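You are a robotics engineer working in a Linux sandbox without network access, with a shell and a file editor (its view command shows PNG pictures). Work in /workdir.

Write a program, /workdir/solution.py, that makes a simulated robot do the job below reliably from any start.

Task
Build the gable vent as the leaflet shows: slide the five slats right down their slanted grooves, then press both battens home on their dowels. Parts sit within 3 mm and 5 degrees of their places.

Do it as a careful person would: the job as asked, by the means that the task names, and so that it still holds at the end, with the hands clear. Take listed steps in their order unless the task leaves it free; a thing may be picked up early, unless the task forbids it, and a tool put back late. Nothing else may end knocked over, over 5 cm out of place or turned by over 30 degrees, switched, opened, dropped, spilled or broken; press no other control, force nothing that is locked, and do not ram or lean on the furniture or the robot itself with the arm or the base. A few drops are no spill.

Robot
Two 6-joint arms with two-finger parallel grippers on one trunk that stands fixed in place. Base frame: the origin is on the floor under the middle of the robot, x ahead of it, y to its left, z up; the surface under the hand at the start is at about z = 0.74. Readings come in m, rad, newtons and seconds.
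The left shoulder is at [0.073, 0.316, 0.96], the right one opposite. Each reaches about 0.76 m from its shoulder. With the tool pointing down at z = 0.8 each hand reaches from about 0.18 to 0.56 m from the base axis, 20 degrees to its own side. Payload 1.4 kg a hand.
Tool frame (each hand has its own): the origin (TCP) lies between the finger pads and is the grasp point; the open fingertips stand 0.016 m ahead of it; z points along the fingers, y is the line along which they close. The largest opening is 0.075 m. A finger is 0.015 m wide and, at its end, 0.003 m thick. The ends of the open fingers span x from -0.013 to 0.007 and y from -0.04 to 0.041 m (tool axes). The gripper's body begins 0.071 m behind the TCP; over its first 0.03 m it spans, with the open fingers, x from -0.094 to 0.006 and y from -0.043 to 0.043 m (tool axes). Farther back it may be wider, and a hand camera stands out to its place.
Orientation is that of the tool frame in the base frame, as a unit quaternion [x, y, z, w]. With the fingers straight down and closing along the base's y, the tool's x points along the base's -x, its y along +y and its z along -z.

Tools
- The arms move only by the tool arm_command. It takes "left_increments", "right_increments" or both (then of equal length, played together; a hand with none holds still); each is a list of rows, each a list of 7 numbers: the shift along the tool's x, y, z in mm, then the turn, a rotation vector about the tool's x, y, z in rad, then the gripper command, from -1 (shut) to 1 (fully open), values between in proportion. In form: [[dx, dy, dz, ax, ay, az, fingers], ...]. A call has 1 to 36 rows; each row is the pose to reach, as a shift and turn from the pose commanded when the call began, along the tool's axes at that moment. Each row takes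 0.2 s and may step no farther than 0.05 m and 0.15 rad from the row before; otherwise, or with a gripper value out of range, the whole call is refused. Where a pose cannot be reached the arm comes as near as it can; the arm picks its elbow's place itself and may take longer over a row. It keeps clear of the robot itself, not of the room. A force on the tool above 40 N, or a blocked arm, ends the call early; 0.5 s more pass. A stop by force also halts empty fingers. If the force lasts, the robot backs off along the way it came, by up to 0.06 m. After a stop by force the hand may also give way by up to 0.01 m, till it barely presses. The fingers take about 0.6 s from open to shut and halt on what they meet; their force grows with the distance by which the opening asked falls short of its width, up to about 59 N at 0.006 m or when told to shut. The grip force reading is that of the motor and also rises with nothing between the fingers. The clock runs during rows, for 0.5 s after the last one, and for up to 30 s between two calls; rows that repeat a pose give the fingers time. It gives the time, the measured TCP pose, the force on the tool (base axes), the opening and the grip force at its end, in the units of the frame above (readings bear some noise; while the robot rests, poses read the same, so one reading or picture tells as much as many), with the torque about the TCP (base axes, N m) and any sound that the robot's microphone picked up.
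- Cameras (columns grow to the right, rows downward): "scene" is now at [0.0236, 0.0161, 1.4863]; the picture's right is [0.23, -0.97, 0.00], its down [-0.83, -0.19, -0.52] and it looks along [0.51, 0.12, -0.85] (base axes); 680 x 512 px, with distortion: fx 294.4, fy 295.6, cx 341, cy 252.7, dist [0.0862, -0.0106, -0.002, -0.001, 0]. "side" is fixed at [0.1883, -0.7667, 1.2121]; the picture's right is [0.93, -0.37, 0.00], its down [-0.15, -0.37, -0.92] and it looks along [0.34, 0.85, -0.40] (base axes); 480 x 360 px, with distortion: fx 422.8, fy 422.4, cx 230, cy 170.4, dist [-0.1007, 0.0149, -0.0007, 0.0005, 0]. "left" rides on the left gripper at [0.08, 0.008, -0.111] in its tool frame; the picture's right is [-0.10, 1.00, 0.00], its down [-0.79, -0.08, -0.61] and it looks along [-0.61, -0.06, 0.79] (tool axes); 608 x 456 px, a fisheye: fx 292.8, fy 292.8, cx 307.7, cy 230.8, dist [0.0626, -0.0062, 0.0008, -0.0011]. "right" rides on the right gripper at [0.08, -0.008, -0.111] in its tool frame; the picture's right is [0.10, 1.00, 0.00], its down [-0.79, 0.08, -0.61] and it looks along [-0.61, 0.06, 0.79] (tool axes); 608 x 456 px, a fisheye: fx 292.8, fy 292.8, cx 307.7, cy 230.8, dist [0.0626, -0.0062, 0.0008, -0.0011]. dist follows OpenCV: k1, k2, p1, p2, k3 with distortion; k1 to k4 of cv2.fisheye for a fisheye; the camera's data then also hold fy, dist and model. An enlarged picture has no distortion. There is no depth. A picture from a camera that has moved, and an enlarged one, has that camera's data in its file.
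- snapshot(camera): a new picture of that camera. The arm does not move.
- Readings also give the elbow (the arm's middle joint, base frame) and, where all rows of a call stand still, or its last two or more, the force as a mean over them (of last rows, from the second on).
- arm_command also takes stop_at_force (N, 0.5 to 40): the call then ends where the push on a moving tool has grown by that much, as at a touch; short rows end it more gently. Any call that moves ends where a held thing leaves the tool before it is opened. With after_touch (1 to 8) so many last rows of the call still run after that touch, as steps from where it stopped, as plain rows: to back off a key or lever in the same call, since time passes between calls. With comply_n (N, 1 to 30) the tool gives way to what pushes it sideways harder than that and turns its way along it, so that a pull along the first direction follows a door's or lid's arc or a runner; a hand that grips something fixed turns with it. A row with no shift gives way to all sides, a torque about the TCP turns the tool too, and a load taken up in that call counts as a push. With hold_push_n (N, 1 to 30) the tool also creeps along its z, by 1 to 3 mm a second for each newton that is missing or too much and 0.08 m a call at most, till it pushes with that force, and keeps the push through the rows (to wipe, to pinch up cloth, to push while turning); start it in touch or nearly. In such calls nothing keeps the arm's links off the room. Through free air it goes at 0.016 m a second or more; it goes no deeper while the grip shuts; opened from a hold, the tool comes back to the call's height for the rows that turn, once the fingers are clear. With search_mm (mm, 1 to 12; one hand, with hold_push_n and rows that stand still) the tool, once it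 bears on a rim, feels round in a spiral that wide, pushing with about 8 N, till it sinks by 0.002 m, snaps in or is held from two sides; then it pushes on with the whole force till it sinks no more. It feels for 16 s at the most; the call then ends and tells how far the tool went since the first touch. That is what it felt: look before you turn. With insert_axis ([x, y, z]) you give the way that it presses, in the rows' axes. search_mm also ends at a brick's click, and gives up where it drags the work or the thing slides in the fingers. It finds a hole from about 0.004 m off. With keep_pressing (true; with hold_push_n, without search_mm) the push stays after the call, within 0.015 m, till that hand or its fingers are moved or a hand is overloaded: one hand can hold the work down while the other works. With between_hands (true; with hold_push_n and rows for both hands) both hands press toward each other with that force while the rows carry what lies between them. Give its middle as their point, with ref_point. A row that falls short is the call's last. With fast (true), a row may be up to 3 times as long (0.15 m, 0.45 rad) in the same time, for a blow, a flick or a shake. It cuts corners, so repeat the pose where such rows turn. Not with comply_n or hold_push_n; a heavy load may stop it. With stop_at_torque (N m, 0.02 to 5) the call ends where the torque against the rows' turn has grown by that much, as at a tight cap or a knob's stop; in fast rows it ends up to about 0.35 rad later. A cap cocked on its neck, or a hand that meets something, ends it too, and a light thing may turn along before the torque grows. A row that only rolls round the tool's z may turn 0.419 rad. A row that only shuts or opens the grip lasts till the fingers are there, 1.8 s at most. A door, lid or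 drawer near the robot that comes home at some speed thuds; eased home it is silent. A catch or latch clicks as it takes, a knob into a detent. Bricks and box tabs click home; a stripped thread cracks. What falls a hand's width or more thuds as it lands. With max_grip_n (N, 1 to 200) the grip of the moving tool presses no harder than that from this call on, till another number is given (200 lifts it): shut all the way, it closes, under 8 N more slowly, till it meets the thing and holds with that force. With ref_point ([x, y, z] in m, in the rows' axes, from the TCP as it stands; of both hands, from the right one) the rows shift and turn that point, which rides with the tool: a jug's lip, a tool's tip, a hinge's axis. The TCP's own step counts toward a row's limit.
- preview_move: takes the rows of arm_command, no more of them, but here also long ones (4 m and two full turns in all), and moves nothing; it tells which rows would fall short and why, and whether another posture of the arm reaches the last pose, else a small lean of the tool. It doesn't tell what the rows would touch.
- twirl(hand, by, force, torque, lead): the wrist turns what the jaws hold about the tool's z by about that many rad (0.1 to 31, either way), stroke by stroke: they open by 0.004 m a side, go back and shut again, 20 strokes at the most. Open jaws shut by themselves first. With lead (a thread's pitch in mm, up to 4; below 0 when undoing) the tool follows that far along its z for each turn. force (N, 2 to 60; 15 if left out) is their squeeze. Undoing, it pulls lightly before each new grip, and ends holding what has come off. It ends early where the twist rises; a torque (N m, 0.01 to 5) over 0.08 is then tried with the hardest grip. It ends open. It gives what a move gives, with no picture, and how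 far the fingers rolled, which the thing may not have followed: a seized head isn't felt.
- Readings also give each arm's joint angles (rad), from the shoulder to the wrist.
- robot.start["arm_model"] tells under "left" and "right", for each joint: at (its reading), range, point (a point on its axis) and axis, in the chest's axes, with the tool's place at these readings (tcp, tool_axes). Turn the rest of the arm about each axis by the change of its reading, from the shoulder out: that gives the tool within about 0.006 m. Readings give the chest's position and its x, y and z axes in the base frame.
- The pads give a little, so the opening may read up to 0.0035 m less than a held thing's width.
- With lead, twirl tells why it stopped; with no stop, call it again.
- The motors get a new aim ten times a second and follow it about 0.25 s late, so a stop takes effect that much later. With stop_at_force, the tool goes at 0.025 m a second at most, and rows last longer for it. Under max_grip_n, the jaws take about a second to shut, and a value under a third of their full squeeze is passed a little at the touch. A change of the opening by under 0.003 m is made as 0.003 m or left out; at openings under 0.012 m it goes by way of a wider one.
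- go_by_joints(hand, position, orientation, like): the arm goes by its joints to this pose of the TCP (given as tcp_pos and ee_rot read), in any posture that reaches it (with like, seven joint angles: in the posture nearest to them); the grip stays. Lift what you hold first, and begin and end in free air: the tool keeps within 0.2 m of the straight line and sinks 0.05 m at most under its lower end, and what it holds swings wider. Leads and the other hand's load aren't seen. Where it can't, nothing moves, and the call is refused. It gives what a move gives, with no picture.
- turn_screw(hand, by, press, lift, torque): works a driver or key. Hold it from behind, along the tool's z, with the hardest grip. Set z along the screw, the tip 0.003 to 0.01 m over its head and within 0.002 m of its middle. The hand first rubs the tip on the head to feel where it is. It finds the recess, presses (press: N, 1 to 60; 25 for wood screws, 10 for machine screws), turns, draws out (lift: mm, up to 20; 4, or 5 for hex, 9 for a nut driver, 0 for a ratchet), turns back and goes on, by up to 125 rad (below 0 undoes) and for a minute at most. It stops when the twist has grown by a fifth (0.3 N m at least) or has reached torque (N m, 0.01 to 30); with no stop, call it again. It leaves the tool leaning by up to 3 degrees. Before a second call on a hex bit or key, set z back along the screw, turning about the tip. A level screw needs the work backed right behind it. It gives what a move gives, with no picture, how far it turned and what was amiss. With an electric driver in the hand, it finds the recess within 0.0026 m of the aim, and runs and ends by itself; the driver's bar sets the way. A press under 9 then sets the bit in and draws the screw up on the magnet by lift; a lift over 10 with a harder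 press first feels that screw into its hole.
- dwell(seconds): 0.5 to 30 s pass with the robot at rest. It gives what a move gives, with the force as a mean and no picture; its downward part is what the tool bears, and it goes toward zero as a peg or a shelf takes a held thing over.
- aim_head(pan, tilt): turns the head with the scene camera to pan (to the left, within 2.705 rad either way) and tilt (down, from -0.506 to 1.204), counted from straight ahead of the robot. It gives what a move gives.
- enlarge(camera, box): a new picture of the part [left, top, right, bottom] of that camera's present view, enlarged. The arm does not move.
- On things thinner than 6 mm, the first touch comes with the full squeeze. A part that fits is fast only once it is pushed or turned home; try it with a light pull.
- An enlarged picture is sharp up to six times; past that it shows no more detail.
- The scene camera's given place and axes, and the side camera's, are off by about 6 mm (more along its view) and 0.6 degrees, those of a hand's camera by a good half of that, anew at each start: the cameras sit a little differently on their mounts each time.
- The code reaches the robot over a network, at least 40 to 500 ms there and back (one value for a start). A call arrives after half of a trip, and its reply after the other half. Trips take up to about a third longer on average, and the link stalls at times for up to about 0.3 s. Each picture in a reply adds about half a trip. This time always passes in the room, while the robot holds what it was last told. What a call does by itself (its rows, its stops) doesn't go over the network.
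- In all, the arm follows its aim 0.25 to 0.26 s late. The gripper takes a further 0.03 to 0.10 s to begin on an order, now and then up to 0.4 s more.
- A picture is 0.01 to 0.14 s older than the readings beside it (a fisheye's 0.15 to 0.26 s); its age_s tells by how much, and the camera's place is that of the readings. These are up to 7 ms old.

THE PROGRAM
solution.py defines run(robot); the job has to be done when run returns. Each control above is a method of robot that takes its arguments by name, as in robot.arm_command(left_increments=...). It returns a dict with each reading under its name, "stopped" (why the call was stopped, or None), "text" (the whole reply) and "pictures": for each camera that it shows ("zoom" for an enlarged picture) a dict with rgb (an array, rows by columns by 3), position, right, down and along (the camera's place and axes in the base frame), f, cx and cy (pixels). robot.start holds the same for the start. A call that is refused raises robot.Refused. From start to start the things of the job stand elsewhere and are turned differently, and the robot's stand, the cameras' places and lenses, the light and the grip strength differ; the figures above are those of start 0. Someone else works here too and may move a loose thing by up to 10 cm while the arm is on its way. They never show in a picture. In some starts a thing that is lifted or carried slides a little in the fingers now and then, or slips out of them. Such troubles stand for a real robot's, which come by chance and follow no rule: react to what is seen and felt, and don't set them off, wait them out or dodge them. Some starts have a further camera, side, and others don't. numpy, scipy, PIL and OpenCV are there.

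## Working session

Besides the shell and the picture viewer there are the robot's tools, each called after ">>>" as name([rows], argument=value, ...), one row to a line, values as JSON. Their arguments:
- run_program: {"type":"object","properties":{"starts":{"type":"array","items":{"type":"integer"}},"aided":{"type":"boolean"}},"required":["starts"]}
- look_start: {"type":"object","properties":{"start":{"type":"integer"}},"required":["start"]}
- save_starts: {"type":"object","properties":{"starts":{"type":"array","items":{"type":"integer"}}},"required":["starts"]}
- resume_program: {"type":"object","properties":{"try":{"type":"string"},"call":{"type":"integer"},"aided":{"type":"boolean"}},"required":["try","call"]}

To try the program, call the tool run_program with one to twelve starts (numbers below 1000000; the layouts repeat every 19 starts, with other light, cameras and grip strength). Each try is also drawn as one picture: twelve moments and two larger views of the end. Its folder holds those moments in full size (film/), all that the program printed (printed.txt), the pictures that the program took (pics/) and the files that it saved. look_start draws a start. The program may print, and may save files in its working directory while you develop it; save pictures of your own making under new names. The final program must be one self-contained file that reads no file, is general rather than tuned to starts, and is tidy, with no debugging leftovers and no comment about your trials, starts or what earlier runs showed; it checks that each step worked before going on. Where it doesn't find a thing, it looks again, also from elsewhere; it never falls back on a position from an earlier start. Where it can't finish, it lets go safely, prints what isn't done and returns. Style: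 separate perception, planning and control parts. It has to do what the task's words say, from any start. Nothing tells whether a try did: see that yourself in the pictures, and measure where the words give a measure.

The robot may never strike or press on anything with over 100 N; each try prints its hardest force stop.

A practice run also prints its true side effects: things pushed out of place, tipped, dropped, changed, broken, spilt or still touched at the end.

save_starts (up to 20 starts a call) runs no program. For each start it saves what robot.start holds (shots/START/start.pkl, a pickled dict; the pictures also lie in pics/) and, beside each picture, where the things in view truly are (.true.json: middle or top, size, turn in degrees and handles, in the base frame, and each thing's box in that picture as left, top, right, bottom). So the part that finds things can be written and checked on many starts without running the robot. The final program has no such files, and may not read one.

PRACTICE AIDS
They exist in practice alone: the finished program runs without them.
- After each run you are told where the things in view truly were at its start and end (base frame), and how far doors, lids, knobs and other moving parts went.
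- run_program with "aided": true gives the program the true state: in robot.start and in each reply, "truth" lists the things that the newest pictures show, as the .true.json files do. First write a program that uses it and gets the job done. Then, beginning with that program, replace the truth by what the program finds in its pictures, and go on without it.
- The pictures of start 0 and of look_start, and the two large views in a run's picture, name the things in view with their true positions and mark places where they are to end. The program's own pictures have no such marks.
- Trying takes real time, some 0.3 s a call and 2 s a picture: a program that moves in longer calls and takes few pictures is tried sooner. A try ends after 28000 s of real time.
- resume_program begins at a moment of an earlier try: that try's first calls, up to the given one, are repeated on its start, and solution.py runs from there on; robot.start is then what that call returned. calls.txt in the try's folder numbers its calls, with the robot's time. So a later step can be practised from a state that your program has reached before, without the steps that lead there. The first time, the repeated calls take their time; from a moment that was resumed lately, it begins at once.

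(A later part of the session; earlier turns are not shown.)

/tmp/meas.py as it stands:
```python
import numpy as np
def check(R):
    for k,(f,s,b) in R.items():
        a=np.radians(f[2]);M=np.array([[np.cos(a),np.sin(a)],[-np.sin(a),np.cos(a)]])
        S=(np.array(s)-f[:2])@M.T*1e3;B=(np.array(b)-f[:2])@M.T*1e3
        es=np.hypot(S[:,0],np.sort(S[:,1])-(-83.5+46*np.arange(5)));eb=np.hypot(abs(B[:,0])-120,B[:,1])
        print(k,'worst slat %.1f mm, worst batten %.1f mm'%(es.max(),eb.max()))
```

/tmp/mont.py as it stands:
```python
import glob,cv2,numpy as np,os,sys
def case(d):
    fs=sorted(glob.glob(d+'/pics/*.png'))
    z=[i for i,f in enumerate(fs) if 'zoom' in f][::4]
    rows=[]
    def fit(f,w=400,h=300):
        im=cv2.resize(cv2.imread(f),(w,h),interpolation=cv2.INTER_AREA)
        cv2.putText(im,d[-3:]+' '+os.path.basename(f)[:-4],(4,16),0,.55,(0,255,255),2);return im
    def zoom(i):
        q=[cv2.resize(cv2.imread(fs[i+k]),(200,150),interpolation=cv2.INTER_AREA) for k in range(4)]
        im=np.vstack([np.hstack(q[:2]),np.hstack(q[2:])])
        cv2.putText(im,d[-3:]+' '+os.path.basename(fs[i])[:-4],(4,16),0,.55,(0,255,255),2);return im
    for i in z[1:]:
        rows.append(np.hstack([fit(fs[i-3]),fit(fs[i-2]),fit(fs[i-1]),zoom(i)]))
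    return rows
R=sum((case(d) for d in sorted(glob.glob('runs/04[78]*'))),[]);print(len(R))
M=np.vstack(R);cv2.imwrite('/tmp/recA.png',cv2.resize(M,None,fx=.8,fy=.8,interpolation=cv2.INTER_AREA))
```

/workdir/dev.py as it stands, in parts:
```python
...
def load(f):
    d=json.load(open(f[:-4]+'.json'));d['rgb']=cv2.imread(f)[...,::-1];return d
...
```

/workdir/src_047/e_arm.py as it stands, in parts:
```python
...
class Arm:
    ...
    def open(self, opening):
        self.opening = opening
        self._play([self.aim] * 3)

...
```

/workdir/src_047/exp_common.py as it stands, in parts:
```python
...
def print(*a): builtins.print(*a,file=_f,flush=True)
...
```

View /tmp/a.png

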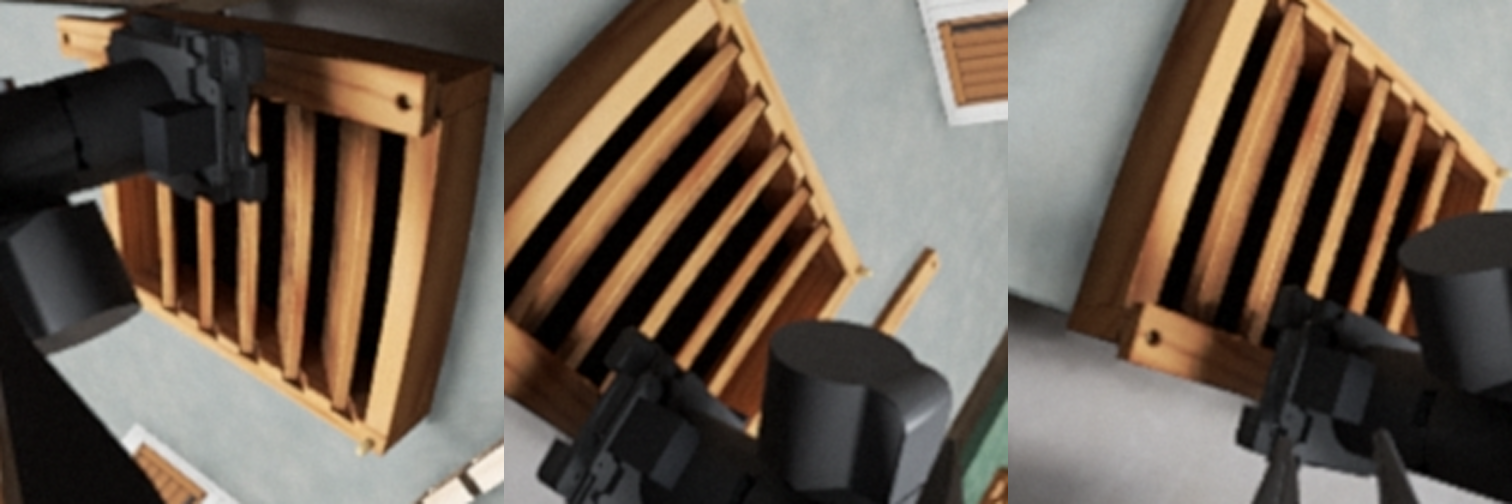

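```bash
cd /workdir; python3 - <<'E'
import cv2,numpy as np,json
d='runs/048_start240/pics/'
T=[]
for n in (281,287,294,300,304,313):
    im=cv2.resize(cv2.imread(d+'%d_left.png'%n)[85:185,440:550],None,fx=2.3,fy=2.3,interpolation=cv2.INTER_CUBIC)
    cv2.putText(im,str(n),(4,16),0,.55,(0,255,255),2);T.append(im)
cv2.imwrite('/tmp/a.png',np.hstack(T))
for n in (282,288,295,301,305,309,314,332,336,340,349,368,374,377,381,390):
    print(n,np.round(np.array(json.load(open(d+'%d_right.json'%n))['position'])*1e3,1),end=' ; ')
E
```

```text
282 [ 292.4 -186.6  956.8] ; 288 [ 291.1 -187.6  933.8] ; 295 [ 290.3 -187.4  933.1] ; 301 [ 291.7 -186.4  933.4] ; 305 [ 293.1 -187.4  925.7] ; 309 [ 292.5 -187.   924.2] ; 314 [ 292.4 -187.7  922.7] ; 332 [ 292.1 -187.6  959.9] ; 336 [ 291.3 -182.5  944.1] ; 340 [ 293.6 -182.   936. ] ; 349 [ 292.7 -180.3  934.1] ; 368 [ 292.7 -184.1  969.4] ; 374 [ 292.7 -175.2  954.8] ; 377 [ 291.7 -174.8  955.3] ; 381 [ 292.6 -174.3  945.9] ; 390 [ 292.6 -173.2  943.4] ; 
```

View /tmp/a.png

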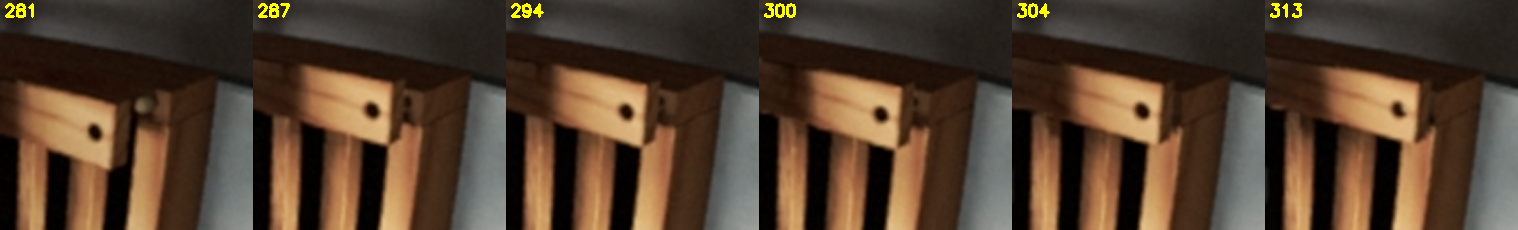

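```bash
cd /workdir; grep -n "^ON_THE_DOWELS\|^FEELING\|^PRESSES\|REMEDIES =\|PATIENCE =" src/*.py; python3 - <<'E'
import cv2,numpy as np,json
d='runs/048_start240/pics/'
def crop(n,side,x,y,w,h,S):
    im=cv2.resize(cv2.imread(d+'%d_%s.png'%(n,side))[y:y+h,x:x+w],None,fx=S,fy=S,interpolation=cv2.INTER_CUBIC)
    im=(255*(im/255.)**.7).astype('u1');cv2.putText(im,str(n),(4,16),0,.55,(0,255,255),2);return im
A=np.hstack([crop(n,'left',335,80,80,60,3) for n in (281,287,300,304,308,313)])
B=np.hstack([crop(n,'right',248,265,80,70,3) for n in (282,301,314,336,349,390)])
cv2.imwrite('/tmp/a.png',np.vstack([A,B]))
E
```

```text
src/i_skills.py:9:FEELING = 7              # newtons with which a batten feels for its dowels
src/i_skills.py:10:PRESSES = (20, 28, 35)   # newtons, tried in turn until it snaps home
src/i_skills.py:11:ON_THE_DOWELS = DOWEL_HEIGHT - 3 * MM   # an end that is lower than this has its dowel in its hole
src/j_job.py:10:    PATIENCE = 28   # steps, good or bad, that one part may take
src/j_job.py:11:    REMEDIES = {3: 'move the frame', 5: 'take a new hold', 7: 'move the frame'}   # by the number of setbacks in a row
```

View /tmp/a.png

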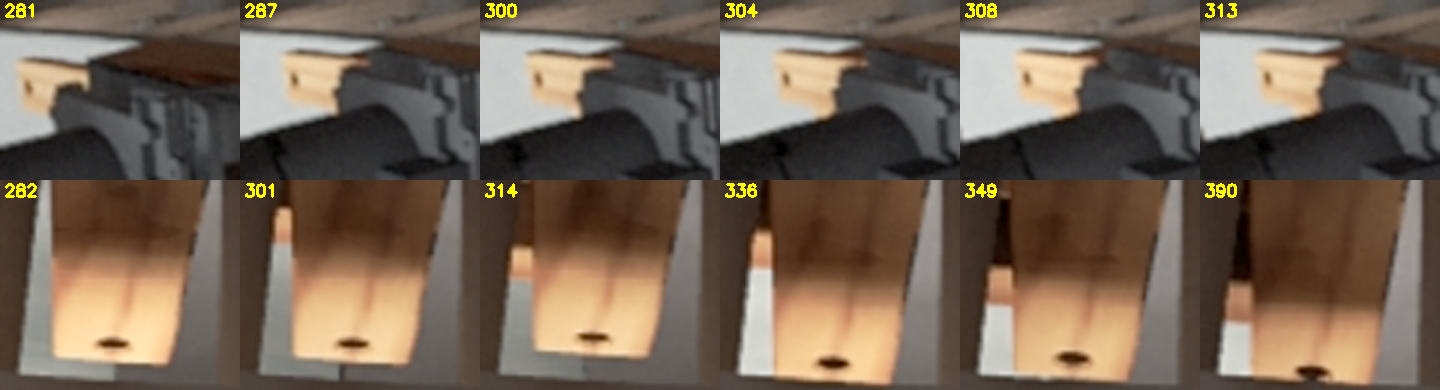

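```bash
cd /workdir; md5sum solution.py final_047.py
```

```text
19826111c644624b9b04963791dd4cae  solution.py
19826111c644624b9b04963791dd4cae  final_047.py
```

>>> run_program(starts=[243,244,245,246,259])

```text
start 243: the program ran to its end; ended at 728 s after 355 calls; force stops 0; side effects: none; picture: runs/050_start243/film.png
truly, at the start (base frame, m): vent frame middle [0.557, -0.111, 0.779], turned 77.0 degrees; cedar slat middle [0.397, 0.252, 0.787], turned -104.0 degrees; cedar slat middle [0.45, 0.238, 0.787], turned -104.0 degrees; cedar slat middle [0.503, 0.224, 0.787], turned -104.0 degrees; cedar slat middle [0.557, 0.211, 0.787], turned -104.0 degrees; cedar slat middle [0.61, 0.197, 0.787], turned -104.0 degrees; cedar batten middle [0.553, -0.333, 0.748], turned -89.0 degrees; cedar batten middle [0.578, -0.54, 0.748], turned -41.0 degrees; slat rack middle [0.503, 0.224, 0.757], turned -104.0 degrees
truly, at the end (base frame, m): vent frame middle [0.451, -0.133, 0.779], turned 180.0 degrees; cedar slat middle [0.451, -0.049, 0.774], turned 0.0 degrees; cedar slat middle [0.45, -0.095, 0.774], turned 0.0 degrees; cedar slat middle [0.45, -0.141, 0.774], turned 0.0 degrees; cedar slat middle [0.451, -0.187, 0.774], turned 0.0 degrees; cedar slat middle [0.449, -0.233, 0.774], turned 0.0 degrees; cedar batten middle [0.331, -0.132, 0.812], turned 0.0 degrees; cedar batten middle [0.571, -0.134, 0.812], turned 0.0 degrees; slat rack middle [0.504, 0.225, 0.757], turned -105.0 degrees

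start 244: the program ran to its end; ended at 828 s after 336 calls; force stops 0; side effects: none; picture: runs/050_start244/film.png
truly, at the start (base frame, m): vent frame middle [0.497, 0.042, 0.779], turned 14.0 degrees; cedar slat middle [0.402, 0.376, 0.787], turned -85.0 degrees; cedar slat middle [0.457, 0.381, 0.787], turned -85.0 degrees; cedar slat middle [0.512, 0.387, 0.787], turned -85.0 degrees; cedar slat middle [0.567, 0.392, 0.787], turned -85.0 degrees; cedar slat middle [0.621, 0.397, 0.787], turned -85.0 degrees; cedar batten middle [0.514, -0.185, 0.748], turned -89.0 degrees; cedar batten middle [0.509, -0.325, 0.748], turned 92.0 degrees; slat rack middle [0.512, 0.387, 0.757], turned -85.0 degrees
truly, at the end (base frame, m): vent frame middle [0.487, 0.033, 0.779], turned -69.0 degrees; cedar slat middle [0.408, 0.003, 0.774], turned -69.0 degrees; cedar slat middle [0.451, 0.02, 0.774], turned -69.0 degrees; cedar slat middle [0.495, 0.036, 0.774], turned -69.0 degrees; cedar slat middle [0.538, 0.052, 0.774], turned -69.0 degrees; cedar slat middle [0.581, 0.068, 0.774], turned -69.0 degrees; cedar batten middle [0.444, 0.145, 0.812], turned -69.0 degrees; cedar batten middle [0.529, -0.079, 0.812], turned 111.0 degrees; slat rack middle [0.511, 0.388, 0.757], turned -84.0 degrees

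start 245: the program ran to its end; ended at 642 s after 326 calls; force stops 0; side effects: none; picture: runs/050_start245/film.png
truly, at the start (base frame, m): vent frame middle [0.472, 0.026, 0.779], turned -176.0 degrees; cedar slat middle [0.42, 0.329, 0.787], turned -86.0 degrees; cedar slat middle [0.475, 0.333, 0.787], turned -86.0 degrees; cedar slat middle [0.53, 0.336, 0.787], turned -86.0 degrees; cedar slat middle [0.584, 0.34, 0.787], turned -86.0 degrees; cedar slat middle [0.639, 0.344, 0.787], turned -86.0 degrees; cedar batten middle [0.504, -0.207, 0.748], turned -81.0 degrees; cedar batten middle [0.536, -0.324, 0.748], turned -89.0 degrees; slat rack middle [0.53, 0.336, 0.757], turned -86.0 degrees
truly, at the end (base frame, m): vent frame middle [0.428, -0.091, 0.779], turned 179.0 degrees; cedar slat middle [0.428, -0.008, 0.774], turned -1.0 degrees; cedar slat middle [0.428, -0.054, 0.774], turned -1.0 degrees; cedar slat middle [0.427, -0.1, 0.774], turned -1.0 degrees; cedar slat middle [0.427, -0.146, 0.774], turned -1.0 degrees; cedar slat middle [0.427, -0.192, 0.774], turned -1.0 degrees; cedar batten middle [0.308, -0.09, 0.812], turned -1.0 degrees; cedar batten middle [0.548, -0.093, 0.812], turned -1.0 degrees; slat rack middle [0.53, 0.337, 0.757], turned -86.0 degrees

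start 246: the program ran to its end; ended at 651 s after 321 calls; force stops 0; side effects: none; picture: runs/050_start246/film.png
truly, at the start (base frame, m): vent frame middle [0.475, 0.058, 0.779], turned -84.0 degrees; cedar slat middle [0.358, 0.35, 0.787], turned -72.0 degrees; cedar slat middle [0.411, 0.367, 0.787], turned -72.0 degrees; cedar slat middle [0.463, 0.384, 0.787], turned -72.0 degrees; cedar slat middle [0.515, 0.401, 0.787], turned -72.0 degrees; cedar slat middle [0.568, 0.418, 0.787], turned -72.0 degrees; cedar batten middle [0.511, -0.192, 0.748], turned -92.0 degrees; cedar batten middle [0.565, -0.331, 0.748], turned 88.0 degrees; slat rack middle [0.463, 0.384, 0.757], turned -72.0 degrees
truly, at the end (base frame, m): vent frame middle [0.513, 0.025, 0.779], turned -70.0 degrees; cedar slat middle [0.435, -0.003, 0.774], turned -70.0 degrees; cedar slat middle [0.478, 0.013, 0.774], turned -70.0 degrees; cedar slat middle [0.521, 0.028, 0.774], turned -70.0 degrees; cedar slat middle [0.565, 0.044, 0.774], turned -70.0 degrees; cedar slat middle [0.608, 0.059, 0.774], turned 110.0 degrees; cedar batten middle [0.554, -0.088, 0.812], turned -70.0 degrees; cedar batten middle [0.473, 0.138, 0.812], turned 110.0 degrees; slat rack middle [0.466, 0.385, 0.757], turned -72.0 degrees

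start 259: the program ran to its end; ended at 717 s after 338 calls; force stops 0; side effects: none; picture: runs/050_start259/film.png
truly, at the start (base frame, m): vent frame middle [0.527, -0.114, 0.779], turned 84.0 degrees; cedar slat middle [0.415, 0.244, 0.787], turned -114.0 degrees; cedar slat middle [0.465, 0.222, 0.787], turned -114.0 degrees; cedar slat middle [0.516, 0.2, 0.787], turned -114.0 degrees; cedar slat middle [0.566, 0.178, 0.787], turned -114.0 degrees; cedar slat middle [0.616, 0.156, 0.787], turned -114.0 degrees; cedar batten middle [0.526, -0.291, 0.748], turned -90.0 degrees; cedar batten middle [0.528, -0.438, 0.748], turned -91.0 degrees; slat rack middle [0.516, 0.2, 0.757], turned -114.0 degrees
truly, at the end (base frame, m): vent frame middle [0.4, -0.107, 0.779], turned 179.0 degrees; cedar slat middle [0.402, -0.024, 0.774], turned 179.0 degrees; cedar slat middle [0.4, -0.07, 0.774], turned 179.0 degrees; cedar slat middle [0.399, -0.116, 0.774], turned -1.0 degrees; cedar slat middle [0.399, -0.162, 0.774], turned -1.0 degrees; cedar slat middle [0.399, -0.208, 0.774], turned -1.0 degrees; cedar batten middle [0.28, -0.106, 0.812], turned -1.0 degrees; cedar batten middle [0.52, -0.109, 0.812], turned -1.0 degrees; slat rack middle [0.511, 0.2, 0.757], turned -114.0 degrees
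```

```bash
cd /workdir; md5sum solution.py; for d in runs/050*; do echo ${d:14} printed=$(wc -c < $d/printed.txt) retries at: $(grep enlarge $d/calls.txt | awk 'NR%4==1&&NR>1{printf "%s(%ss) ",$1,$2}'); done
cd /tmp; python3 - <<'E'
from meas import check
check({
243:((.451,-.133,180),[(.451,-.049),(.45,-.095),(.45,-.141),(.451,-.187),(.449,-.233)],[(.331,-.132),(.571,-.134)]),
244:((.487,.033,-69),[(.408,.003),(.451,.02),(.495,.036),(.538,.052),(.581,.068)],[(.444,.145),(.529,-.079)]),
245:((.428,-.091,179),[(.428,-.008),(.428,-.054),(.427,-.1),(.427,-.146),(.427,-.192)],[(.308,-.09),(.548,-.093)]),
246:((.513,.025,-70),[(.435,-.003),(.478,.013),(.521,.028),(.565,.044),(.608,.059)],[(.554,-.088),(.473,.138)]),
259:((.4,-.107,179),[(.402,-.024),(.4,-.07),(.399,-.116),(.399,-.162),(.399,-.208)],[(.28,-.106),(.52,-.109)]),
})
E
cd /workdir; sed -i 's/04\[78\]/050/; s/fx=.8,fy=.8/fx=.7,fy=.7/' /tmp/mont.py; python3 /tmp/mont.py
```

```text
19826111c644624b9b04963791dd4cae  solution.py
243 printed=0 retries at: 107(237.3s)
244 printed=0 retries at:
245 printed=0 retries at:
246 printed=0 retries at: 229(473.4s)
259 printed=0 retries at:
243 worst slat 2.1 mm, worst batten 1.0 mm
244 worst slat 1.1 mm, worst batten 1.0 mm
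245 worst slat 1.5 mm, worst batten 1.1 mm
246 worst slat 0.9 mm, worst batten 1.1 mm
259 worst slat 1.0 mm, worst batten 1.1 mm
2
```

View /tmp/recA.png

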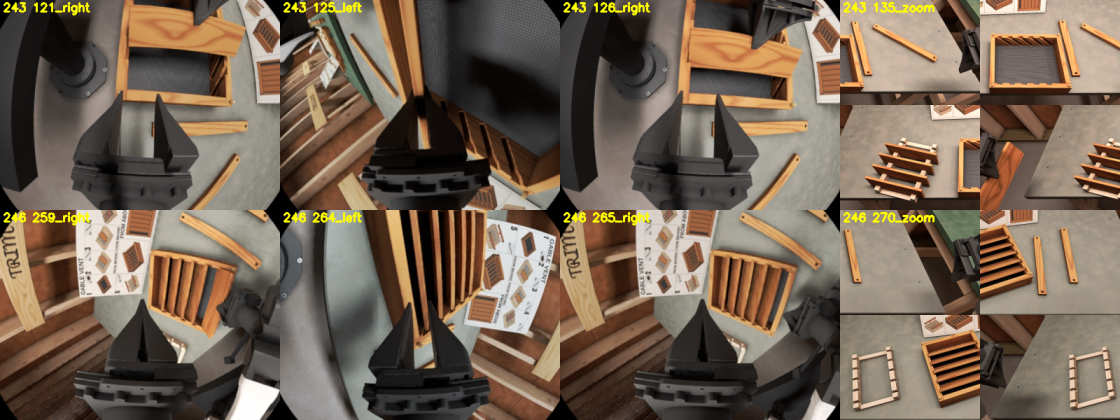

